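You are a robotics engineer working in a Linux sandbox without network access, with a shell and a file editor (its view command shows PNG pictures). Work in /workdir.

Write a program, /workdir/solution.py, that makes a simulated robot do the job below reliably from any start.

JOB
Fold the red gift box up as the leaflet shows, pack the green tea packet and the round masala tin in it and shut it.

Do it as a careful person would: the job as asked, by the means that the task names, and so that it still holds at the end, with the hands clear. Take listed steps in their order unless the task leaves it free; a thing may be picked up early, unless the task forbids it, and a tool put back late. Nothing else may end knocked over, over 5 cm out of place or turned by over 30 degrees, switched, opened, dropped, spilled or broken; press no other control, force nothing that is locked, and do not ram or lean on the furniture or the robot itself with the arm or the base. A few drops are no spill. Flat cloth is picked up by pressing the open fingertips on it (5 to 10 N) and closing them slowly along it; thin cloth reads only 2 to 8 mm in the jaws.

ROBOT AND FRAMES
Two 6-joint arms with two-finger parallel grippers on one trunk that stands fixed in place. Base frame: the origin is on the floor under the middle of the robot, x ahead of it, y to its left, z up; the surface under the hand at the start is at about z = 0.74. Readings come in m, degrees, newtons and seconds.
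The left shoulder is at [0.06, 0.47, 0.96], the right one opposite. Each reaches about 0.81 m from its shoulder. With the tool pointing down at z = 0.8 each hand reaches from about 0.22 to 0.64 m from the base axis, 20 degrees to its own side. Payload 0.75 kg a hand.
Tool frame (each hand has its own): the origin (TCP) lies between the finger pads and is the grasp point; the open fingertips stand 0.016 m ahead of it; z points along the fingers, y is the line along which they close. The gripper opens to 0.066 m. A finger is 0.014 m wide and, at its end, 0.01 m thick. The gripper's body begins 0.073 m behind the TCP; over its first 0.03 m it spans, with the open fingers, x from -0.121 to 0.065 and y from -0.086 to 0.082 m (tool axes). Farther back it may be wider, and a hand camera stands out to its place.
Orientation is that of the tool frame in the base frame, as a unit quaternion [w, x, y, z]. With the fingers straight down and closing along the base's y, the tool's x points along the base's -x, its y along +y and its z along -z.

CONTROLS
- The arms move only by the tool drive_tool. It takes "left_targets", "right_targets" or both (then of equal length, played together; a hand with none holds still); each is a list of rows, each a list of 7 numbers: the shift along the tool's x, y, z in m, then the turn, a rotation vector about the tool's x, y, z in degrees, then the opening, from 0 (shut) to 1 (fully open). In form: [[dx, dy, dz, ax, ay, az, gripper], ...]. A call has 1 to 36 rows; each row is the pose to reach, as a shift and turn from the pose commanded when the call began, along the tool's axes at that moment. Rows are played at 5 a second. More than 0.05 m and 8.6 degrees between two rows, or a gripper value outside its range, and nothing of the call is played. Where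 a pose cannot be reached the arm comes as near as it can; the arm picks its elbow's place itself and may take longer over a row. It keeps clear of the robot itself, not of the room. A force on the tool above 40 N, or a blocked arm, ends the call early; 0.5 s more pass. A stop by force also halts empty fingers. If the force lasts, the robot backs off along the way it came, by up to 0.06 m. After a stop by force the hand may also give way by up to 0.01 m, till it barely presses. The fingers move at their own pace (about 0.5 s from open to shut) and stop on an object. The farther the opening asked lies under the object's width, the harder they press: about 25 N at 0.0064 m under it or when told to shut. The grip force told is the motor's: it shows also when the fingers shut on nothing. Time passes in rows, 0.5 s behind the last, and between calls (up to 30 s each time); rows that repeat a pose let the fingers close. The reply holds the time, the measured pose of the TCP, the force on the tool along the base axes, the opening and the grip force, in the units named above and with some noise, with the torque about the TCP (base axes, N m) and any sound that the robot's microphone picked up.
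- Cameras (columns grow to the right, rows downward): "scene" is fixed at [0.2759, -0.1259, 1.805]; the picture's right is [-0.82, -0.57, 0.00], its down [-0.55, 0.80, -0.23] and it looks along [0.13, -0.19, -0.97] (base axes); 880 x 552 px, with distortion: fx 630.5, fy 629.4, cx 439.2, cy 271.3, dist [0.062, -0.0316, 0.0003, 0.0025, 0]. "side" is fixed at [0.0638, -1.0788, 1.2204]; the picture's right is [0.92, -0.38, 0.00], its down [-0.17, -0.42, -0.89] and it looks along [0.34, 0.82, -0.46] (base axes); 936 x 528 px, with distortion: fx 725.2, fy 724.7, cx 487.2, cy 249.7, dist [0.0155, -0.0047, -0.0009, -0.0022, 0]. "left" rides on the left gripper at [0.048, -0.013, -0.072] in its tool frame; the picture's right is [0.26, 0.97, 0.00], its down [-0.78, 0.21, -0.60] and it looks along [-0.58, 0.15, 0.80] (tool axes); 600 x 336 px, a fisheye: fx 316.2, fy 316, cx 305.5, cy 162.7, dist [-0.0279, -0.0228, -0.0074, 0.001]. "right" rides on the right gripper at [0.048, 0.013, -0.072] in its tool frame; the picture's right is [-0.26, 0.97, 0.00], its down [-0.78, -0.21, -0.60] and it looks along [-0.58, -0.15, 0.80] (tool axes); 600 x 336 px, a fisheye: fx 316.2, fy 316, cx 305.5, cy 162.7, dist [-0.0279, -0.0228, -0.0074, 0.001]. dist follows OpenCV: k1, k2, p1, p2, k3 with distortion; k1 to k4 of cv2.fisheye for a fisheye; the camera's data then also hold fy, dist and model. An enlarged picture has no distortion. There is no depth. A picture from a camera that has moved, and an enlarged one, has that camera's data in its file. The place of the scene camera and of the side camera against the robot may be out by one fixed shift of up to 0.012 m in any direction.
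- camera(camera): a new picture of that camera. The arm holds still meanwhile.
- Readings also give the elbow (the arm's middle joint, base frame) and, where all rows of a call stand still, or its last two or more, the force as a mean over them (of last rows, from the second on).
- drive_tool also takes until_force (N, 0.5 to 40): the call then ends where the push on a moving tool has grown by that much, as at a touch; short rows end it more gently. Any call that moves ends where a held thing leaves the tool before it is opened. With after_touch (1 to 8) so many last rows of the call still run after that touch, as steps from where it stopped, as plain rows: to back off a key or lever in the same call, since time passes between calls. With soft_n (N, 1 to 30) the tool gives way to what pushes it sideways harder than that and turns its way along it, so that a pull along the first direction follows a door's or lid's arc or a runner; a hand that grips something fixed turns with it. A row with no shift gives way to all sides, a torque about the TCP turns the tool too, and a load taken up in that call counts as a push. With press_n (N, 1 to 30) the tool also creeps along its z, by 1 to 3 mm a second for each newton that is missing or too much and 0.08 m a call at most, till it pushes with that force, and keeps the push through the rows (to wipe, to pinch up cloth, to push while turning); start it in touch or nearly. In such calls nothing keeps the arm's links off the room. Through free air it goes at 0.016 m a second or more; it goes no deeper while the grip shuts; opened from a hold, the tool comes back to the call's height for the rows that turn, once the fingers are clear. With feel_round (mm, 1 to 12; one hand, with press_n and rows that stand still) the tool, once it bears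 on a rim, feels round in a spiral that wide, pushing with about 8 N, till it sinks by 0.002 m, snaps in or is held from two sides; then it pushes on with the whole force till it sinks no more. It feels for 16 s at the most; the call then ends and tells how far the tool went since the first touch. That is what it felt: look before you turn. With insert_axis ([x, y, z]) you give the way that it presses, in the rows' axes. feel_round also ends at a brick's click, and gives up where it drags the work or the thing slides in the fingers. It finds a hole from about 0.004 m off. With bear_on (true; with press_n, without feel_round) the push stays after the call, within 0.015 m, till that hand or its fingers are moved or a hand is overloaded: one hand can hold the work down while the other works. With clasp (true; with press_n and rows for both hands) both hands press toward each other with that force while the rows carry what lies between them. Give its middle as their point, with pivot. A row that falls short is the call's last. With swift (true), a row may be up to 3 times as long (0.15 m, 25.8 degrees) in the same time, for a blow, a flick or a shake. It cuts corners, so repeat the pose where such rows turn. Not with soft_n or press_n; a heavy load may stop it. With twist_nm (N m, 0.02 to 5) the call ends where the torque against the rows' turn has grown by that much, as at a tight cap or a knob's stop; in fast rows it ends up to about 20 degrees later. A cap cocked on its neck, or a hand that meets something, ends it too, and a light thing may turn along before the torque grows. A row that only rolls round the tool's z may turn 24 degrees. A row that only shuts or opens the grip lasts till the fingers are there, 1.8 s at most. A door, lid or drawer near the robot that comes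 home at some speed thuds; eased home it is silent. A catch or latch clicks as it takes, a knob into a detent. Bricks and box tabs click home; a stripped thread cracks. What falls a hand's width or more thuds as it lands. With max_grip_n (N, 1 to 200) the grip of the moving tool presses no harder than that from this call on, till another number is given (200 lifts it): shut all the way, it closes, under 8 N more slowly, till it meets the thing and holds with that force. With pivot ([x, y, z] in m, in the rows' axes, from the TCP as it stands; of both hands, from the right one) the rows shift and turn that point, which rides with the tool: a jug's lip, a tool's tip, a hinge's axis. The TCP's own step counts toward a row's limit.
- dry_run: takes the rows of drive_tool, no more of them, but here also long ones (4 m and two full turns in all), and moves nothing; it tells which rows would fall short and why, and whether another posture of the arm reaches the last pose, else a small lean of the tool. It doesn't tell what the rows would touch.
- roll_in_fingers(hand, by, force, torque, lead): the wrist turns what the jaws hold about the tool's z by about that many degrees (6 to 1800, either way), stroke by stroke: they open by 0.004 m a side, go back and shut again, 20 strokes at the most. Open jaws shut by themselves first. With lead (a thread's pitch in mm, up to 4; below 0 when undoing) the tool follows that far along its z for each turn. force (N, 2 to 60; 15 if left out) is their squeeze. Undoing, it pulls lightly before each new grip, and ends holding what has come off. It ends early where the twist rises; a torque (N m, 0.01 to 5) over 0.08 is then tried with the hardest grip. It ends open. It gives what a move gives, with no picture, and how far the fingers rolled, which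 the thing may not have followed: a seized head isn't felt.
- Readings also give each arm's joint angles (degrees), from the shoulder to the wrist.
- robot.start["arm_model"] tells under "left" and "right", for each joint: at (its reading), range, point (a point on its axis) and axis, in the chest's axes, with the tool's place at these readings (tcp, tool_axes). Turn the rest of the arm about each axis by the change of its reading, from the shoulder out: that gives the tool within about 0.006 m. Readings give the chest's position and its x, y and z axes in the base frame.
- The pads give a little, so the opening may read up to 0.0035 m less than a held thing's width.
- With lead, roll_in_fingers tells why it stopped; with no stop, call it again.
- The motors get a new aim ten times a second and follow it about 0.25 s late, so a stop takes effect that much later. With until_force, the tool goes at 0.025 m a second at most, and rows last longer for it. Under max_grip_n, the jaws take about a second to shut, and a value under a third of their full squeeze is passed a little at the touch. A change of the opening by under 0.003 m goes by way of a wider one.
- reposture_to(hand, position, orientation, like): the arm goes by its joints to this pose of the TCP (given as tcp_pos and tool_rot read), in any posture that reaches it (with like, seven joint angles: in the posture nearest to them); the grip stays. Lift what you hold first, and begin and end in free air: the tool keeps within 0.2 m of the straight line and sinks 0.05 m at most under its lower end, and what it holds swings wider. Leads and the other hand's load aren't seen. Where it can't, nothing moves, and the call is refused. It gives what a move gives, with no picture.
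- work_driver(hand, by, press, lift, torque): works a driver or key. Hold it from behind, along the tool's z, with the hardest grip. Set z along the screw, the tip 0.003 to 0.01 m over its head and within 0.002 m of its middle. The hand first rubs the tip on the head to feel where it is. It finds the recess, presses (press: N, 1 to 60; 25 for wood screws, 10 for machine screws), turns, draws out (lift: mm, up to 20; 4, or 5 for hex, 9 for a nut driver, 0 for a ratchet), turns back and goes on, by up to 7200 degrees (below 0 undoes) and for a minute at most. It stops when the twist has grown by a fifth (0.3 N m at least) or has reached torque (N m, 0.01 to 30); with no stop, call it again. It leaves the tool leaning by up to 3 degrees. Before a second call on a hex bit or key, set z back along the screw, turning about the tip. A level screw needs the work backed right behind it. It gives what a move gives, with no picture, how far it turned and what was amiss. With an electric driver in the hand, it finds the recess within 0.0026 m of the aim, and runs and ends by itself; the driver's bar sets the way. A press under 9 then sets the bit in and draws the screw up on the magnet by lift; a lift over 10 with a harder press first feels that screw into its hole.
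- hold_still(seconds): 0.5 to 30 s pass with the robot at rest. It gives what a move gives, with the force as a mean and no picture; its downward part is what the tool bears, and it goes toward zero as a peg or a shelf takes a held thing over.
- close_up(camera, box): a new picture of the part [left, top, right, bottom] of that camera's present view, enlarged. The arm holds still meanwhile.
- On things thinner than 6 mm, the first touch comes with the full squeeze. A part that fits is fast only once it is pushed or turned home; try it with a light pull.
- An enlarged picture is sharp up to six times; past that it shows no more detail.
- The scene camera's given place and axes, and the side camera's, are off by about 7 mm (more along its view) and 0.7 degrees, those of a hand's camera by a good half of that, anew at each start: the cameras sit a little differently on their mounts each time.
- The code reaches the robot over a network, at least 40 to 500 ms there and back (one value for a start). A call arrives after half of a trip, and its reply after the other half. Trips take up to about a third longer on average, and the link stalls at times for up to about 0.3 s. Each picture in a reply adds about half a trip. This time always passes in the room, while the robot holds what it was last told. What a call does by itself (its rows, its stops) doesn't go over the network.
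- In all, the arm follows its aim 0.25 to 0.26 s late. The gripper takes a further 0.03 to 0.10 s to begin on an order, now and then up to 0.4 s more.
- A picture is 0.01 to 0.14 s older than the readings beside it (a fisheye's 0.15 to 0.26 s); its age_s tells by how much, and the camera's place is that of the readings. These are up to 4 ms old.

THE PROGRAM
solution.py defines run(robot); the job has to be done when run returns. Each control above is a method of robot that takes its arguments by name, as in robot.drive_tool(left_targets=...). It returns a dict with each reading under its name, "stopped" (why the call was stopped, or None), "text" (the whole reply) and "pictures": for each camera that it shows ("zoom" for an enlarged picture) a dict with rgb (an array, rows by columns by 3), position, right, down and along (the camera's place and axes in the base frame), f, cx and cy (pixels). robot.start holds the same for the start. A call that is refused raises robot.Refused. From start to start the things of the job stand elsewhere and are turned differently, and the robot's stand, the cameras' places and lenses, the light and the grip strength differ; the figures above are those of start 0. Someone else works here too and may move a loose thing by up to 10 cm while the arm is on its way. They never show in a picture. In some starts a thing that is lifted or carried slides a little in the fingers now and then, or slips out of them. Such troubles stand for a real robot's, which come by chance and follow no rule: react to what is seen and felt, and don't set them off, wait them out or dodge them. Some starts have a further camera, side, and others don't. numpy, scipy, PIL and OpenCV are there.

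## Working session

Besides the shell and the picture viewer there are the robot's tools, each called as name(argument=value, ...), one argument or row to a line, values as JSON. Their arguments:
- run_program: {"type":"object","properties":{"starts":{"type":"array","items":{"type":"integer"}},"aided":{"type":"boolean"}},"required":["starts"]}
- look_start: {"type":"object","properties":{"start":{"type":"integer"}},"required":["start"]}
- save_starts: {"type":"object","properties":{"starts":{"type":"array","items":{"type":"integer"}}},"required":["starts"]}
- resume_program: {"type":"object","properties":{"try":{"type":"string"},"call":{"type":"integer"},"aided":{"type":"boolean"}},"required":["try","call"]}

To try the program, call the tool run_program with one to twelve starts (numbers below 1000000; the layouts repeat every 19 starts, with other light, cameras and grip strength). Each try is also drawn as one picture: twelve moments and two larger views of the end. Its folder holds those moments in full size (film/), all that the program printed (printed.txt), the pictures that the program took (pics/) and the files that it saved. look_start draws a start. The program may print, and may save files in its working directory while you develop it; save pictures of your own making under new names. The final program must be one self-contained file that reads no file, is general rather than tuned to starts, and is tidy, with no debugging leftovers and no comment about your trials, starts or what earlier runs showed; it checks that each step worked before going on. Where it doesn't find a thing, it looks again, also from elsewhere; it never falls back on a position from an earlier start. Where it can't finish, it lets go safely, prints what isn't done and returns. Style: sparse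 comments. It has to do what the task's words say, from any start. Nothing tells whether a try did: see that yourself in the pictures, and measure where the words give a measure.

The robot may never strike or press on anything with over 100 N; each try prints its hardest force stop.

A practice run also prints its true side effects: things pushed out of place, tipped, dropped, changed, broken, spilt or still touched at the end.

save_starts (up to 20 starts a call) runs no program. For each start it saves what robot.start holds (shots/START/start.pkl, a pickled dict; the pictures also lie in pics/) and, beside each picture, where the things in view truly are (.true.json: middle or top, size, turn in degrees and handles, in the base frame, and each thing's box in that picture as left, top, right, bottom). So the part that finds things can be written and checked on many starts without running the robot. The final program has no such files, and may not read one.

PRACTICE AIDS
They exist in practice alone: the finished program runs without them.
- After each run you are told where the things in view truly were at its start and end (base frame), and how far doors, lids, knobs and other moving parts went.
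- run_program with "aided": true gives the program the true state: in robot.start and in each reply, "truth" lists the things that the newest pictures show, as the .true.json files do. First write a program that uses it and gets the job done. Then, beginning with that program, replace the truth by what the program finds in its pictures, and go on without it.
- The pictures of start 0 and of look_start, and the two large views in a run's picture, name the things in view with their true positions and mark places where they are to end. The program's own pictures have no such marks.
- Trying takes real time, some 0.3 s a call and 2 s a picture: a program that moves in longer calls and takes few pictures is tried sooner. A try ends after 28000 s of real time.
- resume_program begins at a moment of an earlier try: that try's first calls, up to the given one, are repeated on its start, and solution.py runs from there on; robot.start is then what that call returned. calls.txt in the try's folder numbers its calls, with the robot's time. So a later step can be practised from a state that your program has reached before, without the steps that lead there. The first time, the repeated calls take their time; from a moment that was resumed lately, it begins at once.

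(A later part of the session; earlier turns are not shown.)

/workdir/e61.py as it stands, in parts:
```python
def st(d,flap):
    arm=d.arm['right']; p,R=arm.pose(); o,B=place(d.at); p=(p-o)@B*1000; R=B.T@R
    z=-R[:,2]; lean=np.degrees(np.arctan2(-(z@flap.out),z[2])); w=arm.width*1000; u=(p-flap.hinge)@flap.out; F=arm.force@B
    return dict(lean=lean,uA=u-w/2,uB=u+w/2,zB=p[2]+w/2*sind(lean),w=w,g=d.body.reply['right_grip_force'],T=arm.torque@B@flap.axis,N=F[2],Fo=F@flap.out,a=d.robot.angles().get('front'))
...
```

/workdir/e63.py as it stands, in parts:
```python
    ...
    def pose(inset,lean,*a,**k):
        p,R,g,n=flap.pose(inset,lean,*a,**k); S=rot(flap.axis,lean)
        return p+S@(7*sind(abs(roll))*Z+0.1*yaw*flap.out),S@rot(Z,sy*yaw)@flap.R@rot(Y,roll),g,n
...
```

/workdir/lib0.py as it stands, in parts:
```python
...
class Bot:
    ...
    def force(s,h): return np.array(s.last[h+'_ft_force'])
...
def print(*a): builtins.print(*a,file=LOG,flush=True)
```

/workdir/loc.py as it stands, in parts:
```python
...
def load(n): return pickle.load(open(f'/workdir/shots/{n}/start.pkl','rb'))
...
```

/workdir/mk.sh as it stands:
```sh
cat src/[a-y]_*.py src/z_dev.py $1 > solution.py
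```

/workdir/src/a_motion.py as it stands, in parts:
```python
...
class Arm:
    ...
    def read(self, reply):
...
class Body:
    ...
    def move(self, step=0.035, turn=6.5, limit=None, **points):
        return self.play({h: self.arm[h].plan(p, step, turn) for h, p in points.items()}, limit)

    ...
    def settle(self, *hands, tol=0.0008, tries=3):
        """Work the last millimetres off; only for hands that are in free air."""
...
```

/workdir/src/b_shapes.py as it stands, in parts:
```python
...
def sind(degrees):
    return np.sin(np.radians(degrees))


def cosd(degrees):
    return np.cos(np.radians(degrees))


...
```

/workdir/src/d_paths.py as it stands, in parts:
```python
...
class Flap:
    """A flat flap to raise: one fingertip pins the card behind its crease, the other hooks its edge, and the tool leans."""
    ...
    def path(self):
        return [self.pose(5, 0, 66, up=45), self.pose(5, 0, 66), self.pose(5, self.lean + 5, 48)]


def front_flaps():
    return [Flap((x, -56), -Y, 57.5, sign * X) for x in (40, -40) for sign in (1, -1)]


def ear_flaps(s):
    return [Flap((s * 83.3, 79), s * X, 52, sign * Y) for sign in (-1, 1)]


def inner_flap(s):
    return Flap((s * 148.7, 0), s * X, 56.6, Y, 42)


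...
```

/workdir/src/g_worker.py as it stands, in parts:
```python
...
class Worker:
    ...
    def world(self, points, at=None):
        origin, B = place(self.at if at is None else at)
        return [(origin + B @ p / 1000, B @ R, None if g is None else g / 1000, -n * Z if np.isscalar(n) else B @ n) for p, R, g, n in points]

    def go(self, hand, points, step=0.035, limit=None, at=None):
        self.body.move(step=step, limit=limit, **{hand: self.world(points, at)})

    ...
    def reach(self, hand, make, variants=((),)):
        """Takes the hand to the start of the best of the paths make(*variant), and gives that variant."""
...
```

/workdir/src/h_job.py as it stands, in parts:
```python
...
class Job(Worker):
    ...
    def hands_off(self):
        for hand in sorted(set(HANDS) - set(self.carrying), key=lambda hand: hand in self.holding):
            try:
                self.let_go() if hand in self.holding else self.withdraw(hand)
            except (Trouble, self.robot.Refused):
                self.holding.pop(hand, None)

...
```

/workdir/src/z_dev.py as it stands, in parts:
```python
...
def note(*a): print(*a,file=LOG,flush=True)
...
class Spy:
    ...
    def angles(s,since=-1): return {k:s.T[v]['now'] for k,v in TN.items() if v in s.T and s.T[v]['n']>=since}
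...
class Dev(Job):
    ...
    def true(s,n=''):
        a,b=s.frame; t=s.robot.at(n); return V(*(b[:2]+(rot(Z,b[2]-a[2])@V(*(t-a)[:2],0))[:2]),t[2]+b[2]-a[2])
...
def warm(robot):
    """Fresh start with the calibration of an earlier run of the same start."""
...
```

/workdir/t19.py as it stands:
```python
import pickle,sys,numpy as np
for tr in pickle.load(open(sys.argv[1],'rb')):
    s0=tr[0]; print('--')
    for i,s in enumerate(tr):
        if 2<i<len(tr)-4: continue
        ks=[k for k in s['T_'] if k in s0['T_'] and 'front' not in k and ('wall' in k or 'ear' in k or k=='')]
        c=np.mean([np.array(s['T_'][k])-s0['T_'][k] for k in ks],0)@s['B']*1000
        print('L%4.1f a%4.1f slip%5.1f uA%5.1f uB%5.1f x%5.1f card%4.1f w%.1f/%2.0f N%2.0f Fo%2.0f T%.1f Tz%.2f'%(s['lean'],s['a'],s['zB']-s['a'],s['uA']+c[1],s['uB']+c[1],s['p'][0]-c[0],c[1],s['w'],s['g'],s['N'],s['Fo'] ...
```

```bash
cd /workdir; python3 t19.py runs/076_start4/rec.pkl
```

```text
--
L-1.4 a 0.0 slip  1.0 uA -5.5 uB 60.1 x 40.7 card 0.0 w65.6/ 0 N20 Fo 2 T0.1 Tz-0.09
L-1.4 a 0.1 slip  0.9 uA -5.2 uB 57.5 x 40.7 card-1.1 w62.7/ 6 N21 Fo 2 T-0.1 Tz-0.03
L-0.2 a 1.3 slip  1.0 uA -5.3 uB 57.4 x 40.8 card-1.1 w62.7/ 6 N18 Fo 3 T-0.7 Tz-0.21
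L 4.5 a 6.3 slip  1.5 uA -4.8 uB 57.4 x 41.7 card-0.9 w62.2/ 5 N16 Fo 3 T-0.6 Tz-0.04
L 5.3 a 7.1 slip  1.3 uA -5.1 uB 57.1 x 41.7 card-0.9 w62.2/ 5 N15 Fo 4 T-0.6 Tz-0.06
L 5.7 a 7.4 slip  1.5 uA -5.2 uB 57.2 x 41.7 card-0.9 w62.4/ 5 N16 Fo 4 T-0.6 Tz-0.06
L 6.5 a 0.2 slip  8.8 uA -5.0 uB 48.8 x 42.0 card-1.1 w53.8/ 0 N17 Fo 2 T-0.6 Tz-0.03
--
L-1.1 a 0.5 slip  0.5 uA -7.6 uB 58.1 x 41.4 card 0.0 w65.7/ 0 N23 Fo 1 T-0.7 Tz-0.21
L-1.1 a 0.3 slip  0.7 uA -7.3 uB 56.8 x 41.7 card-0.3 w64.1/10 N22 Fo 2 T-0.7 Tz-0.19
L-0.3 a 1.2 slip  0.8 uA -6.8 uB 57.0 x 41.7 card-0.3 w63.8/10 N20 Fo 2 T-0.8 Tz-0.20
L 4.1 a 6.5 slip  0.7 uA -6.6 uB 56.8 x 42.2 card-0.0 w63.4/10 N20 Fo 3 T-0.8 Tz-0.19
L 5.2 a 7.6 slip  0.5 uA -6.8 uB 56.7 x 42.0 card-0.0 w63.5/10 N19 Fo 2 T-0.8 Tz-0.20
L 5.8 a 8.4 slip  0.5 uA -6.6 uB 56.5 x 42.0 card-0.0 w63.1/10 N19 Fo 3 T-0.8 Tz-0.25
L 6.6 a 0.2 slip  8.8 uA -6.6 uB 46.9 x 42.3 card-0.9 w53.5/ 0 N18 Fo 1 T-0.6 Tz0.02
--
L-1.2 a 0.2 slip  0.8 uA -4.4 uB 61.3 x 37.6 card 0.0 w65.7/ 0 N18 Fo 4 T-0.3 Tz-0.18
L-1.4 a 0.0 slip  1.0 uA -3.9 uB 57.1 x 37.9 card-0.8 w61.0/ 7 N20 Fo 2 T0.1 Tz0.02
L-0.1 a 1.3 slip  1.0 uA -3.8 uB 57.0 x 38.2 card-0.8 w60.8/ 6 N16 Fo 4 T-0.6 Tz-0.13
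L 3.9 a 5.8 slip  1.1 uA -3.6 uB 56.9 x 38.3 card-0.6 w60.5/ 5 N16 Fo 3 T-0.6 Tz-0.05
L 4.4 a 6.2 slip  1.3 uA -3.7 uB 56.8 x 38.3 card-0.5 w60.5/ 5 N14 Fo 4 T-0.6 Tz-0.06
L 5.2 a 6.7 slip  1.9 uA -3.6 uB 56.9 x 39.1 card-0.5 w60.5/ 5 N15 Fo 5 T-0.6 Tz-0.03
L 5.9 a 0.3 slip  8.0 uA -3.5 uB 50.8 x 39.0 card-0.4 w54.3/ 0 N14 Fo 3 T-0.6 Tz0.03
--
L-1.1 a 0.3 slip  0.9 uA -6.4 uB 59.8 x 38.4 card 0.0 w66.2/ 0 N19 Fo 4 T-0.5 Tz-0.15
L-1.2 a 0.3 slip  0.8 uA -6.0 uB 56.7 x 38.1 card-0.1 w62.7/10 N19 Fo 1 T-0.5 Tz0.07
L-0.2 a 1.4 slip  0.8 uA -5.9 uB 56.7 x 38.3 card-0.1 w62.6/ 9 N16 Fo 2 T-0.5 Tz-0.03
L 5.8 a 7.9 slip  1.1 uA -5.1 uB 56.8 x 39.2 card 0.3 w61.9/10 N14 Fo 4 T-0.6 Tz0.02
L 6.3 a 8.5 slip  1.2 uA -5.2 uB 56.7 x 39.3 card 0.3 w61.9/10 N14 Fo 3 T-0.6 Tz0.00
L 7.4 a 9.8 slip  1.2 uA -5.3 uB 56.7 x 39.2 card 0.4 w62.0/10 N14 Fo 3 T-0.5 Tz0.00
L 7.9 a 0.2 slip 10.3 uA -5.2 uB 48.8 x 39.7 card-0.4 w54.0/ 0 N15 Fo 0 T-0.3 Tz0.07
--
L-1.2 a 0.3 slip  0.6 uA -6.9 uB 59.2 x 39.1 card 0.0 w66.1/ 0 N20 Fo 1 T-0.3 Tz-0.16
L-1.3 a 0.1 slip  0.9 uA -6.2 uB 57.6 x 39.2 card-0.1 w63.8/ 6 N21 Fo 2 T-0.2 Tz-0.12
L-0.4 a 1.1 slip  1.0 uA -6.1 uB 57.6 x 39.2 card-0.1 w63.7/ 6 N18 Fo 3 T-0.7 Tz-0.21
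L 3.6 a 5.5 slip  1.0 uA -6.3 uB 57.3 x 39.9 card-0.2 w63.6/ 5 N14 Fo 4 T-0.6 Tz-0.15
L 4.5 a 6.6 slip  1.2 uA -6.7 uB 56.9 x 39.8 card-0.2 w63.6/ 5 N15 Fo 2 T-0.7 Tz-0.01
L 5.2 a 7.2 slip  1.3 uA -6.6 uB 57.0 x 39.9 card-0.1 w63.6/ 5 N16 Fo 4 T-0.7 Tz-0.13
L 5.7 a 0.2 slip  8.0 uA -5.9 uB 48.6 x 40.3 card-0.4 w54.5/ 0 N15 Fo 1 T-0.4 Tz0.09
--
L-1.2 a 0.2 slip  0.6 uA -6.5 uB 59.0 x 40.3 card 0.0 w65.5/ 0 N20 Fo 4 T-0.6 Tz-0.20
L-1.2 a 0.2 slip  0.9 uA -6.4 uB 56.5 x 40.4 card-0.3 w62.9/10 N21 Fo 2 T-0.8 Tz-0.19
L-0.3 a 1.2 slip  0.8 uA -6.2 uB 56.6 x 40.9 card-0.3 w62.8/ 9 N17 Fo 3 T-0.6 Tz-0.20
L 3.5 a 5.4 slip  1.1 uA -5.8 uB 56.6 x 41.1 card 0.0 w62.4/10 N17 Fo 4 T-0.7 Tz-0.07
L 4.4 a 6.5 slip  1.0 uA -5.7 uB 56.5 x 41.2 card 0.0 w62.2/10 N16 Fo 2 T-0.7 Tz-0.07
L 5.0 a 6.0 slip  2.2 uA -5.8 uB 56.4 x 41.2 card 0.0 w62.2/ 9 N17 Fo 3 T-0.6 Tz-0.03
L 5.7 a 0.4 slip  7.5 uA -5.8 uB 47.8 x 41.4 card-0.6 w53.6/ 0 N18 Fo 3 T-0.5 Tz0.00
--
L-1.3 a 0.4 slip  0.5 uA -6.6 uB 59.0 x 39.8 card 0.0 w65.6/ 0 N21 Fo 3 T-0.5 Tz-0.17
L-1.1 a 0.3 slip  0.8 uA -6.3 uB 57.1 x 40.4 card-0.1 w63.4/ 9 N20 Fo 2 T-0.8 Tz-0.14
L-0.2 a 1.4 slip  0.7 uA -6.3 uB 57.1 x 40.6 card-0.1 w63.4/ 9 N17 Fo 3 T-0.7 Tz-0.19
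L 4.2 a 6.3 slip  0.8 uA -6.1 uB 56.7 x 41.4 card-0.1 w62.8/ 8 N16 Fo 3 T-0.7 Tz-0.02
L 4.9 a 7.2 slip  0.9 uA -6.3 uB 56.6 x 41.4 card-0.1 w62.9/ 8 N17 Fo 3 T-0.7 Tz-0.08
L 5.5 a 7.7 slip  0.9 uA -6.4 uB 56.5 x 41.5 card 0.0 w62.9/ 8 N16 Fo 1 T-0.6 Tz-0.04
L 6.3 a 0.2 slip  8.4 uA -6.0 uB 47.3 x 41.8 card-0.1 w53.3/ 0 N14 Fo 3 T-0.5 Tz0.08
--
L-1.3 a 0.2 slip  0.6 uA -7.2 uB 58.5 x 40.0 card 0.0 w65.7/ 0 N21 Fo 1 T-0.2 Tz-0.12
L-1.4 a 0.1 slip  0.8 uA -6.6 uB 56.5 x 39.9 card-0.2 w63.1/ 9 N22 Fo 2 T-0.1 Tz-0.05
L-0.5 a 1.0 slip  0.7 uA -6.5 uB 56.5 x 40.0 card-0.2 w63.0/10 N19 Fo 2 T-0.7 Tz-0.18
L 2.0 a 3.8 slip  1.0 uA -6.1 uB 56.4 x 40.7 card-0.2 w62.5/10 N16 Fo 3 T-0.7 Tz-0.01
L 2.9 a 4.7 slip  0.9 uA -6.3 uB 56.2 x 40.7 card-0.2 w62.5/10 N18 Fo 3 T-0.7 Tz-0.04
L 3.5 a 4.4 slip  1.8 uA -6.2 uB 56.2 x 41.0 card-0.2 w62.4/10 N18 Fo 2 T-0.7 Tz-0.02
L 4.5 a 0.7 slip  6.2 uA -5.9 uB 47.7 x 40.9 card-0.4 w53.6/ 0 N17 Fo 1 T-0.5 Tz0.00
```

```bash
cd /workdir; cat > t19.py <<'EOF'
import pickle,sys,numpy as np
for j,tr in enumerate(pickle.load(open(sys.argv[1],'rb'))):
    if j not in (1,2,5,7): continue
    s0=tr[0]; print('--')
    for i,s in enumerate(tr):
        ks=[k for k in s['T_'] if k in s0['T_'] and 'front' not in k and ('wall' in k or 'ear' in k or k=='')]
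        P=np.array([np.array(s0['T_'][k])-s0['T_'][''] for k in ks])@s['B']*1000-(40,-62,0); D=np.array([np.array(s['T_'][k])-s0['T_'][k] for k in ks])@s['B']*1000
        A=np.zeros((2*len(P),3)); A[::2,0]=1; A[1::2,1]=1; A[::2,2]=-P[:,1]; A[1::2,2]=P[:,0]; c=np.linalg.lstsq(A,D[:,:2].ravel(),rcond=None)[0]
        R=s['R']; yaw=np.degrees(np.arctan(-R[0,1]/R[1,1])); roll=np.degrees(np.arcsin(R[0,2]))
        print('a%4.1f sl%4.1f x%5.1f cx%4.1f cyaw%5.2f yaw%5.2f roll%5.2f g%2.0f F%3.0f%3.0f%3.0f Tz%.2f'%(s['a'],s['zB']-s['a'],s['p'][0],c[0],np.degrees(c[2]),yaw,roll,s['g'],*s['F'],s['Tq'][2]))
EOF
python3 t19.py runs/076_start4/rec.pkl
```

```text
--
a 0.5 sl 0.5 x 41.4 cx 0.0 cyaw 0.00 yaw-0.50 roll-0.00 g 0 F -5 -1 23 Tz-0.21
a 0.3 sl 0.7 x 41.5 cx-0.2 cyaw-0.00 yaw-0.50 roll-0.00 g10 F -0 -2 22 Tz-0.19
a 1.2 sl 0.8 x 41.5 cx-0.2 cyaw-0.00 yaw-0.39 roll 0.18 g10 F -4 -2 20 Tz-0.20
a 1.8 sl 0.8 x 41.5 cx-0.2 cyaw-0.00 yaw-0.40 roll 0.12 g10 F -4 -2 20 Tz-0.22
a 2.7 sl 0.8 x 41.4 cx-0.2 cyaw-0.00 yaw-0.41 roll 0.05 g10 F -6 -3 20 Tz-0.20
a 3.4 sl 0.7 x 41.3 cx-0.2 cyaw-0.00 yaw-0.41 roll 0.09 g10 F -5 -4 20 Tz-0.24
a 4.5 sl 0.6 x 41.5 cx-0.2 cyaw-0.00 yaw-0.42 roll-0.02 g 9 F -1 -3 20 Tz-0.17
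a 5.1 sl 0.9 x 41.6 cx-0.2 cyaw 0.04 yaw-0.42 roll-0.16 g10 F -6 -2 19 Tz-0.23
a 5.8 sl 0.8 x 41.8 cx-0.1 cyaw 0.08 yaw-0.28 roll-0.00 g10 F -2 -2 20 Tz-0.25
a 6.5 sl 0.7 x 41.9 cx-0.2 cyaw 0.09 yaw-0.18 roll 0.16 g10 F -4 -3 20 Tz-0.19
a 7.6 sl 0.5 x 41.6 cx-0.2 cyaw 0.09 yaw-0.16 roll 0.26 g10 F -4 -2 19 Tz-0.20
a 8.4 sl 0.5 x 41.7 cx-0.2 cyaw 0.09 yaw-0.16 roll 0.12 g10 F -6 -3 19 Tz-0.25
a 0.2 sl 8.8 x 42.3 cx 0.3 cyaw 0.18 yaw 0.19 roll 0.21 g 0 F -4 -1 18 Tz0.02
--
a 0.2 sl 0.8 x 37.6 cx 0.0 cyaw 0.00 yaw-0.29 roll-0.83 g 0 F -8 -4 18 Tz-0.18
a 0.0 sl 1.0 x 38.3 cx 0.2 cyaw-0.08 yaw-0.29 roll-0.75 g 7 F -6 -2 20 Tz0.02
a 1.3 sl 1.0 x 38.6 cx 0.2 cyaw-0.08 yaw-0.04 roll-0.52 g 6 F -8 -4 16 Tz-0.13
a 1.7 sl 1.0 x 38.6 cx 0.4 cyaw-0.04 yaw 0.11 roll-0.54 g 6 F -9 -4 17 Tz-0.05
a 3.0 sl 1.1 x 38.7 cx 0.4 cyaw-0.04 yaw 0.11 roll-0.73 g 6 F-10 -5 15 Tz-0.01
a 3.5 sl 1.0 x 38.8 cx 0.4 cyaw-0.04 yaw 0.21 roll-0.79 g 6 F-10 -4 15 Tz-0.04
a 4.3 sl 1.0 x 38.7 cx 0.5 cyaw 0.02 yaw 0.21 roll-0.71 g 6 F -7 -4 16 Tz-0.10
a 4.8 sl 1.0 x 38.9 cx 0.5 cyaw 0.02 yaw 0.21 roll-0.62 g 6 F-10 -4 15 Tz-0.02
a 5.8 sl 1.1 x 38.8 cx 0.5 cyaw 0.02 yaw 0.20 roll-0.47 g 5 F -6 -3 16 Tz-0.05
a 6.2 sl 1.3 x 38.9 cx 0.7 cyaw 0.07 yaw 0.24 roll-0.42 g 5 F -9 -4 14 Tz-0.06
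a 6.7 sl 1.9 x 39.6 cx 0.7 cyaw 0.07 yaw 0.71 roll-0.58 g 5 F-10 -5 15 Tz-0.03
a 0.3 sl 8.0 x 40.0 cx 1.1 cyaw 0.06 yaw 0.74 roll-0.35 g 0 F -9 -3 14 Tz0.03
--
a 0.2 sl 0.6 x 40.3 cx 0.0 cyaw 0.00 yaw-0.31 roll-0.12 g 0 F -6 -4 20 Tz-0.20
a 0.2 sl 0.9 x 40.4 cx 0.3 cyaw 0.17 yaw-0.02 roll-0.12 g10 F -4 -2 21 Tz-0.19
a 1.2 sl 0.8 x 40.9 cx 0.3 cyaw 0.17 yaw 0.08 roll-0.10 g 9 F -6 -3 17 Tz-0.20
a 1.8 sl 0.8 x 41.0 cx 0.3 cyaw 0.17 yaw 0.08 roll-0.20 g10 F -7 -3 18 Tz-0.20
a 2.8 sl 0.9 x 40.8 cx 0.3 cyaw 0.17 yaw 0.18 roll-0.06 g10 F -5 -2 18 Tz0.01
a 3.1 sl 0.9 x 41.0 cx 0.3 cyaw 0.17 yaw 0.43 roll 0.07 g10 F -1 -1 17 Tz-0.17
a 4.0 sl 1.1 x 41.3 cx 0.4 cyaw 0.22 yaw 0.43 roll-0.15 g 9 F -5 -2 15 Tz-0.02
a 4.7 sl 1.0 x 41.3 cx 0.5 cyaw 0.28 yaw 0.42 roll 0.00 g10 F -7 -3 16 Tz-0.03
a 5.4 sl 1.1 x 41.3 cx 0.5 cyaw 0.24 yaw 0.42 roll-0.14 g10 F -6 -4 17 Tz-0.07
a 6.5 sl 1.0 x 41.3 cx 0.5 cyaw 0.24 yaw 0.56 roll 0.01 g10 F -4 -2 16 Tz-0.07
a 6.0 sl 2.2 x 41.3 cx 0.5 cyaw 0.24 yaw 0.55 roll-0.09 g 9 F -7 -3 17 Tz-0.03
a 0.4 sl 7.5 x 41.6 cx 0.8 cyaw 0.38 yaw 0.69 roll 0.13 g 0 F -5 -3 18 Tz0.00
--
a 0.2 sl 0.6 x 40.0 cx 0.0 cyaw 0.00 yaw-0.68 roll-0.08 g 0 F -1 -1 21 Tz-0.12
a 0.1 sl 0.8 x 39.9 cx 0.0 cyaw 0.00 yaw-0.68 roll-0.03 g 9 F -3 -2 22 Tz-0.05
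a 1.0 sl 0.7 x 40.0 cx 0.0 cyaw 0.00 yaw-0.54 roll-0.16 g10 F -7 -2 19 Tz-0.18
a 1.7 sl 0.9 x 40.6 cx 0.2 cyaw 0.05 yaw-0.07 roll-0.06 g10 F  1 -1 19 Tz-0.15
a 2.1 sl 0.9 x 40.8 cx 0.2 cyaw 0.05 yaw 0.18 roll 0.03 g10 F -3 -2 18 Tz-0.02
a 3.3 sl 1.1 x 40.7 cx 0.2 cyaw 0.05 yaw 0.17 roll-0.02 g10 F -4 -2 18 Tz-0.04
a 3.8 sl 1.0 x 40.8 cx 0.2 cyaw 0.05 yaw 0.17 roll 0.07 g10 F -6 -3 16 Tz-0.01
a 4.7 sl 0.9 x 40.8 cx 0.2 cyaw 0.05 yaw 0.16 roll 0.10 g10 F -5 -3 18 Tz-0.04
a 4.4 sl 1.8 x 41.1 cx 0.2 cyaw 0.05 yaw 0.52 roll 0.01 g10 F -4 -2 18 Tz-0.02
a 0.7 sl 6.2 x 41.0 cx 0.3 cyaw 0.14 yaw 0.29 roll 0.09 g 0 F -3 -1 17 Tz0.00
```

```bash
cd /workdir
cat > e65.py <<'EOF'
exec(open('/workdir/e61.py').read().split('def trial')[0])
def trial(d,flap,keys,rate,lim,N=22,Tt=0.15,inset=6.0,top=27):
    length=flap.length; arm=d.arm['right']; L=-2.4; push=N+4; pose=flap.pose; g=40
    inset=min(9,(66-length)/2+1.7)
    d.at=d.true(); d.go('right',[pose(inset,L,66,up=12),pose(inset,L,66,up=6)],0.02,200); d.body.settle('right',tries=2)
    d.go('right',[pose(inset,L,66,n,up) for n,up in ((0,2),(push/3,0.5),(push*.7,0),(push*.7,0))],0.004)
    for k in range(9):
        T=st(d,flap)['T']
        if k and T<Tt and arm.force[2]>N-3 or L>-0.9: break
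        L+=0.25*(T>Tt or k==0); push=min(push+0.7*(N-arm.force[2])*(k>0),30); d.go('right',[pose(inset,L,66,push)])
    d.go('right',[pose(inset,L,66,push,0,length-3)]*3,limit=lim); s0=s=st(d,flap); w=s['w']
    def width(lean):
        D=w+10-length; return D*cosd(lean)+np.sqrt(length**2-(D*sind(lean))**2)-10
    leans=np.linspace(L,top,int(np.ceil((top-L)/rate))+1)[1:]
    d.body.move(turn=8.2,right=d.world([pose(inset,l,width(l),push*0.9,0,length-3) for l in leans])); s=st(d,flap)
    A=lambda: sum(d.robot.angles().get(k,0) for k in keys)
    a1=A()
    d.go('right',[pose(inset,top,width(top),5,0,length-3),pose(inset,top,66,5),pose(inset,top,66,2),pose(inset,top,66,0,10),pose(inset,10,66,0,25)],limit=200)
    note('%s r%d lim%d| %s L%.2f T%.1f N%.0f w%.1f > a%.1f w%.1f/%.0f N%.0f rest %.1f'%('p1',rate,lim,keys[0],L,s0['T'],s0['N'],w,a1,s['w'],s['g'],s['N'],A()),'OK' if A()>3 else 'FAIL')
    return A()>3
def run(robot):
    try:
        d=warm(robot)
        sets=[(ear_flaps(s),[('back ear',s)]) for s in (1,-1)]+[([inner_flap(s),Flap((s*148.7,0),s*X,56.6,-Y,42)],[('inner',s),('rim',s)]) for s in (1,-1)]+[(front_flaps(),['front'])]
        for flaps,keys in sets:
            for f in flaps: f.lean=24
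            try:
                flap,=d.reach('right',Flap.path,[(f,) for f in flaps])
                for rate,lim in ((7.5,10),(7.5,10),(4,10),(7.5,14)):
                    if trial(d,flap,keys,rate,lim): break
                d.go('right',flap.path()[:1]); d.angles.update(d.robot.angles())
            except Trouble as e: note('TROUBLE',keys[0],e); d.hands_off()
    except Exception: note(traceback.format_exc())
    note('END')
EOF
sh mk.sh e65.py
```

```text
(no output)
```

run_program(
  starts=[4,10,15],
  aided=true,
)

```text
start 4: the program ran to its end; ended at 184 s after 95 calls; force stops 0; side effects: none; picture: runs/077_start4/film.png
truly, at the start (base frame, m): red gift box middle [0.424, -0.071, 0.747], turned -139.0 degrees; green tea packet middle [0.298, 0.289, 0.754], turned -87.0 degrees; red gift box inside top [0.426, -0.074, 0.748], turned -139.0 degrees; round masala tin middle [0.539, 0.296, 0.754], turned 106.0 degrees; red gift box right front ear middle [0.287, -0.078, 0.747], turned to -0.0 degrees (shut 90.0, open 0.0); red gift box left front ear middle [0.452, 0.063, 0.747], turned to -0.0 degrees (shut 90.0, open 0.0); red gift box right outer wall middle [0.336, -0.146, 0.747], turned to 0.0 degrees (shut 90.0, open 0.0); red gift box right wall top middle [0.312, -0.166, 0.747], turned to -0.0 degrees (shut 90.0, open 0.0); red gift box front wall middle [0.369, -0.007, 0.747], turned to 0.0 degrees (shut 90.0, open 0.0); red gift box right inner wall middle [0.289, -0.186, 0.747], turned to -0.0 degrees (shut 90.0, open 0.0); red gift box right back ear middle [0.396, -0.205, 0.747], turned to 0.0 degrees (shut 90.0, open 0.0); grey work board middle [0.453, -0.003, 0.743], turned -91.0 degrees; red gift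 box left wall top middle [0.535, 0.024, 0.747], turned to -0.0 degrees (shut 90.0, open 0.0); red gift box left outer wall middle [0.511, 0.004, 0.747], turned to 0.0 degrees (shut 90.0, open 0.0); red gift box left inner wall middle [0.558, 0.044, 0.747], turned to -0.0 degrees (shut 90.0, open 0.0); red gift box back wall middle [0.479, -0.136, 0.747], turned to -0.0 degrees (shut 90.0, open 0.0)
truly, at the end (base frame, m): red gift box middle [0.438, -0.06, 0.747], turned -139.0 degrees; green tea packet middle [0.298, 0.289, 0.754], turned -87.0 degrees; red gift box inside top [0.44, -0.063, 0.748], turned -139.0 degrees; round masala tin middle [0.539, 0.296, 0.754], turned 106.0 degrees; red gift box front wall middle [0.383, 0.004, 0.747], turned to 0.6 degrees (shut 90.0, open 0.0); red gift box right front ear middle [0.301, -0.067, 0.747], turned to 0.1 degrees (shut 90.0, open 0.0); grey work board middle [0.453, -0.004, 0.743], turned -91.0 degrees; red gift box right outer wall middle [0.35, -0.135, 0.747], turned to 0.2 degrees (shut 90.0, open 0.0); red gift box right wall top middle [0.327, -0.155, 0.747], turned to 0.7 degrees (shut 90.0, open 0.0); red gift box left front ear middle [0.465, 0.074, 0.747], turned to 0.0 degrees (shut 90.0, open 0.0); red gift box right inner wall middle [0.304, -0.175, 0.753], turned to 10.7 degrees (shut 90.0, open 0.0); red gift box back wall middle [0.493, -0.124, 0.747], turned to -0.0 degrees (shut 90.0, open 0.0); red gift box left outer wall middle [0.525, 0.015, 0.747], turned to 0.0 degrees (shut 90.0, open 0.0); red gift box right back ear middle [0.41, -0.193, 0.752], turned to 12.2 degrees (shut 90.0, open 0.0); red gift box left wall top middle [0.549, 0.035, 0.747], turned to 0.0 degrees (shut 90.0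, open 0.0); red gift box left back ear middle [0.574, -0.053, 0.747], turned to 0.1 degrees (shut 90.0, open 0.0)
truly, parts that move: red gift box right front ear turns from 90 (shut) to 0 (open) degrees: -0 at the start, -0 to 0.1 on the way, 0.1 at the end; red gift box left front ear turns from 90 (shut) to 0 (open) degrees: -0 at the start, -0 to -0 on the way, 0 at the end; red gift box right outer wall turns from 90 (shut) to 0 (open) degrees: 0 at the start, -0.2 to 0.2 on the way, 0.2 at the end; red gift box right wall top turns from 90 (shut) to 0 (open) degrees: -0 at the start, -0 to 8.6 on the way, 0.7 at the end; red gift box front wall turns from 90 (shut) to 0 (open) degrees: 0 at the start, 0 to 0.6 on the way, 0.6 at the end; red gift box right inner wall turns from 90 (shut) to 0 (open) degrees: -0 at the start, -0 to 25.4 on the way, 10.7 at the end; red gift box right back ear turns from 90 (shut) to 0 (open) degrees: 0 at the start, 0 to 35.2 on the way, 12.2 at the end; red gift box left wall top turns from 90 (shut) to 0 (open) degrees: -0 at the start, -0 to 0.1 on the way, 0 at the end

start 10: the program ran to its end; ended at 161 s after 112 calls; force stops 0; side effects: none; picture: runs/077_start10/film.png
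truly, at the start (base frame, m): red gift box middle [0.303, -0.187, 0.747], turned -158.0 degrees; green tea packet middle [0.579, 0.129, 0.754], turned 48.0 degrees; red gift box inside top [0.305, -0.191, 0.748], turned -158.0 degrees; round masala tin middle [0.47, 0.064, 0.754], turned -68.0 degrees; grey work board middle [0.371, -0.204, 0.743], turned -135.0 degrees; red gift box left outer wall middle [0.41, -0.144, 0.747], turned to 0.0 degrees (shut 90.0, open 0.0); red gift box back wall middle [0.335, -0.266, 0.747], turned to -0.0 degrees (shut 90.0, open 0.0); red gift box left back ear middle [0.435, -0.224, 0.747], turned to 0.0 degrees (shut 90.0, open 0.0); red gift box left wall top middle [0.439, -0.133, 0.747], turned to -0.0 degrees (shut 90.0, open 0.0); red gift box left inner wall middle [0.468, -0.121, 0.747], turned to -0.0 degrees (shut 90.0, open 0.0); red gift box left front ear middle [0.372, -0.07, 0.747], turned to -0.0 degrees (shut 90.0, open 0.0); red gift box front wall middle [0.272, -0.109, 0.747], turned to 0.0 degrees (shut 90.0, open 0.0); red gift box left lid wing middle [0.459, -0.308, 0.747], turned to 0.0 degrees (shut 90.0, open 0.0); red gift box lid middle [0.367, -0.344, 0.747], turned to -0.0 degrees (shut 90.0, open 0.0); red gift box right back ear middle [0.234, -0.305, 0.747], turned to 0.0 degrees (shut 90.0, open 0.0); red gift box right outer wall middle [0.197, -0.23, 0.747], turned to 0.0 degrees (shut 90.0, open 0.0)
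truly, at the end (base frame, m): red gift box middle [0.286, -0.206, 0.747], turned -159.0 degrees; green tea packet middle [0.579, 0.129, 0.754], turned 48.0 degrees; red gift box inside top [0.287, -0.21, 0.748], turned -159.0 degrees; round masala tin middle [0.47, 0.064, 0.754], turned -68.0 degrees; red gift box front wall middle [0.255, -0.127, 0.748], turned to 1.1 degrees (shut 90.0, open 0.0); red gift box left front ear middle [0.357, -0.089, 0.748], turned to 0.1 degrees (shut 90.0, open 0.0); red gift box left outer wall middle [0.393, -0.165, 0.747], turned to 0.0 degrees (shut 90.0, open 0.0); grey work board middle [0.371, -0.205, 0.743], turned -135.0 degrees; red gift box left wall top middle [0.422, -0.153, 0.747], turned to 0.1 degrees (shut 90.0, open 0.0); red gift box right front ear middle [0.155, -0.167, 0.748], turned to 0.1 degrees (shut 90.0, open 0.0); red gift box left inner wall middle [0.451, -0.142, 0.75], turned to 4.9 degrees (shut 90.0, open 0.0); red gift box back wall middle [0.317, -0.285, 0.747], turned to -0.0 degrees (shut 90.0, open 0.0); red gift box right outer wall middle [0.179, -0.248, 0.747], turned to 0.1 degrees (shut 90.0, open 0.0); red gift box left back ear middle [0.416, -0.245, 0.753], turned to 14.1 degrees (shut 90.0, open 0.0); red gift box right wall top middle [0.149, -0.259, 0.747], turned to 0.0 degrees (shut 90.0, open 0.0); red gift box right back ear middle [0.215, -0.323, 0.747], turned to 0.1 degrees (shut 90.0, open 0.0)
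truly, parts that move: red gift box left outer wall turns from 90 (shut) to 0 (open) degrees: 0 at the start, -0.1 to 0.1 on the way, 0 at the end; red gift box back wall turns from 90 (shut) to 0 (open) degrees: -0 at the start, -0 to 0.1 on the way, -0 at the end; red gift box left back ear turns from 90 (shut) to 0 (open) degrees: 0 at the start, 0 to 38 on the way, 14.1 at the end; red gift box left wall top turns from 90 (shut) to 0 (open) degrees: -0 at the start, -0 to 12.4 on the way, 0.1 at the end; red gift box left inner wall turns from 90 (shut) to 0 (open) degrees: -0 at the start, -0 to 20.5 on the way, 4.9 at the end; red gift box left front ear turns from 90 (shut) to 0 (open) degrees: -0 at the start, -0 to 0.1 on the way, 0.1 at the end; red gift box front wall turns from 90 (shut) to 0 (open) degrees: 0 at the start, -0.2 to 1.2 on the way, 1.1 at the end; red gift box left lid wing turns from 90 (shut) to 0 (open) degrees: 0 at the start, 0 to 0.4 on the way, 0.4 at the end

start 15: the program ran to its end; ended at 172 s after 124 calls; force stops 0; side effects: none; picture: runs/077_start15/film.png
truly, at the start (base frame, m): red gift box middle [0.458, -0.163, 0.747], turned 153.0 degrees; green tea packet middle [0.392, 0.211, 0.754], turned 59.0 degrees; red gift box inside top [0.456, -0.166, 0.748], turned 153.0 degrees; round masala tin middle [0.31, 0.088, 0.754], turned 177.0 degrees; red gift box back wall middle [0.418, -0.238, 0.747], turned to -0.0 degrees (shut 90.0, open 0.0); red gift box right back ear middle [0.323, -0.187, 0.747], turned to 0.0 degrees (shut 90.0, open 0.0); red gift box lid middle [0.38, -0.313, 0.747], turned to -0.0 degrees (shut 90.0, open 0.0); grey work board middle [0.453, -0.165, 0.743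], turned -89.0 degrees; red gift box right lid wing middle [0.291, -0.269, 0.747], turned to 0.0 degrees (shut 90.0, open 0.0); red gift box right outer wall middle [0.355, -0.11, 0.747], turned to 0.0 degrees (shut 90.0, open 0.0); red gift box left back ear middle [0.515, -0.287, 0.747], turned to 0.0 degrees (shut 90.0, open 0.0); red gift box right wall top middle [0.328, -0.096, 0.747], turned to -0.0 degrees (shut 90.0, open 0.0); red gift box left lid wing middle [0.467, -0.36, 0.747], turned to 0.0 degrees (shut 90.0, open 0.0); red gift box right front ear middle [0.4, -0.039, 0.747], turned to -0.0 degrees (shut 90.0, open 0.0); red gift box tuck flap middle [0.343, -0.384, 0.747], turned to -0.0 degrees (shut 90.0, open 0.0); red gift box left outer wall middle [0.56, -0.216, 0.747], turned to 0.0 degrees (shut 90.0, open 0.0)
truly, at the end (base frame, m): red gift box middle [0.455, -0.172, 0.747], turned 155.0 degrees; green tea packet middle [0.392, 0.211, 0.754], turned 59.0 degrees; red gift box inside top [0.453, -0.176, 0.748], turned 155.0 degrees; round masala tin middle [0.31, 0.088, 0.754], turned 177.0 degrees; red gift box front wall middle [0.49, -0.095, 0.747], turned to 0.3 degrees (shut 90.0, open 0.0); red gift box right front ear middle [0.392, -0.051, 0.747], turned to 0.1 degrees (shut 90.0, open 0.0); grey work board middle [0.452, -0.165, 0.743], turned -89.0 degrees; red gift box right outer wall middle [0.351, -0.124, 0.747], turned to 0.0 degrees (shut 90.0, open 0.0); red gift box right wall top middle [0.322, -0.111, 0.747], turned to 0.2 degrees (shut 90.0, open 0.0); red gift box left front ear middle [0.588, -0.141, 0.747], turned to 0.1 degrees (shut 90.0, open 0.0); red gift box right inner wall middle [0.294, -0.098, 0.75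], turned to 6.3 degrees (shut 90.0, open 0.0); red gift box left outer wall middle [0.56, -0.22, 0.747], turned to 0.0 degrees (shut 90.0, open 0.0); red gift box back wall middle [0.42, -0.249, 0.747], turned to -0.0 degrees (shut 90.0, open 0.0); red gift box right back ear middle [0.323, -0.203, 0.752], turned to 11.8 degrees (shut 90.0, open 0.0); red gift box left wall top middle [0.588, -0.233, 0.747], turned to 0.0 degrees (shut 90.0, open 0.0); red gift box left back ear middle [0.518, -0.293, 0.749], turned to 4.2 degrees (shut 90.0, open 0.0)
truly, parts that move: red gift box back wall turns from 90 (shut) to 0 (open) degrees: -0 at the start, -0 to 0.2 on the way, -0 at the end; red gift box right back ear turns from 90 (shut) to 0 (open) degrees: 0 at the start, 0 to 34.2 on the way, 11.8 at the end; red gift box lid turns from 90 (shut) to 0 (open) degrees: -0 at the start, -0 to 0.1 on the way, 0 at the end; red gift box right lid wing turns from 90 (shut) to 0 (open) degrees: 0 at the start, 0 to 0.5 on the way, 0.5 at the end; red gift box right outer wall turns from 90 (shut) to 0 (open) degrees: 0 at the start, -0.2 to 0.2 on the way, 0 at the end; red gift box left back ear turns from 90 (shut) to 0 (open) degrees: 0 at the start, 0 to 4.2 on the way, 4.2 at the end; red gift box right wall top turns from 90 (shut) to 0 (open) degrees: -0 at the start, -0 to 11.6 on the way, 0.2 at the end; red gift box left lid wing turns from 90 (shut) to 0 (open) degrees: 0 at the start, 0 to 0.2 on the way, 0.2 at the end
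```

```bash
cd /workdir; cat runs/077*/log.txt | grep -v glance | cut -c1-140
```

```text
WARM /workdir/calib/10.pkl
TROUBLE ('back ear', 1) the right hand doesn't reach the box
p1 r7 lim10| ('back ear', -1) L-1.40 T-0.4 N19 w60.1 > a2.5 w50.4/0 N16 rest 2.5 FAIL
p1 r7 lim10| ('back ear', -1) L-1.40 T-0.4 N19 w60.2 > a38.0 w57.0/8 N17 rest 14.1 OK
TROUBLE ('inner', 1) the right hand doesn't reach the box
p1 r7 lim10| ('inner', -1) L-1.90 T0.0 N18 w61.5 > a32.9 w59.4/8 N17 rest 4.8 OK
p1 r7 lim10| front L-1.40 T-0.4 N21 w65.3 > a1.2 w53.0/0 N14 rest 1.2 FAIL
p1 r7 lim10| front L-1.65 T0.1 N18 w64.1 > a1.1 w53.3/0 N14 rest 1.1 FAIL
p1 r4 lim10| front L-1.40 T-0.6 N20 w64.2 > a0.3 w52.4/0 N12 rest 0.3 FAIL
p1 r7 lim14| front L-1.40 T-0.6 N19 w64.6 > a1.1 w53.0/0 N12 rest 1.1 FAIL
END
WARM /workdir/calib/15.pkl
p1 r7 lim10| ('back ear', 1) L-1.40 T-0.5 N19 w60.6 > a34.2 w57.3/9 N21 rest 11.8 OK
p1 r7 lim10| ('back ear', -1) L-1.40 T-0.7 N22 w62.6 > a3.6 w49.9/0 N15 rest 3.6 OK
p1 r7 lim10| ('inner', 1) L-1.15 T-0.7 N20 w61.5 > a31.2 w59.3/9 N30 rest 6.4 OK
TROUBLE ('inner', -1) the right hand doesn't reach the box
p1 r7 lim10| front L-1.40 T0.0 N20 w63.3 > a0.8 w53.5/0 N16 rest 0.8 FAIL
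p1 r7 lim10| front L-1.15 T-0.3 N19 w63.2 > a1.0 w56.9/0 N16 rest 1.0 FAIL
p1 r4 lim10| front L-1.40 T-0.5 N18 w63.2 > a0.9 w52.7/0 N14 rest 0.9 FAIL
p1 r7 lim14| front L-1.90 T0.0 N19 w60.5 > a0.3 w52.4/0 N16 rest 0.3 FAIL
END
WARM /workdir/calib/4.pkl
p1 r7 lim10| ('back ear', 1) L-1.15 T-0.5 N20 w60.6 > a35.2 w57.6/8 N24 rest 12.2 OK
TROUBLE ('back ear', -1) the right hand doesn't reach the box
p1 r7 lim10| ('inner', 1) L-0.90 T-0.2 N23 w64.3 > a34.0 w61.8/9 N25 rest 11.7 OK
TROUBLE ('inner', -1) the right hand doesn't reach the box
p1 r7 lim10| front L-1.65 T-0.2 N20 w60.6 > a0.6 w52.3/0 N25 rest 0.6 FAIL
p1 r7 lim10| front L-1.65 T-0.3 N21 w62.6 > a0.0 w56.0/0 N27 rest 0.4 FAIL
p1 r4 lim10| front L-1.40 T-0.5 N20 w62.9 > a0.0 w52.6/0 N24 rest 0.4 FAIL
p1 r7 lim14| front L-1.40 T-0.4 N22 w64.6 > a0.6 w56.4/0 N31 rest 0.6 FAIL
END
```

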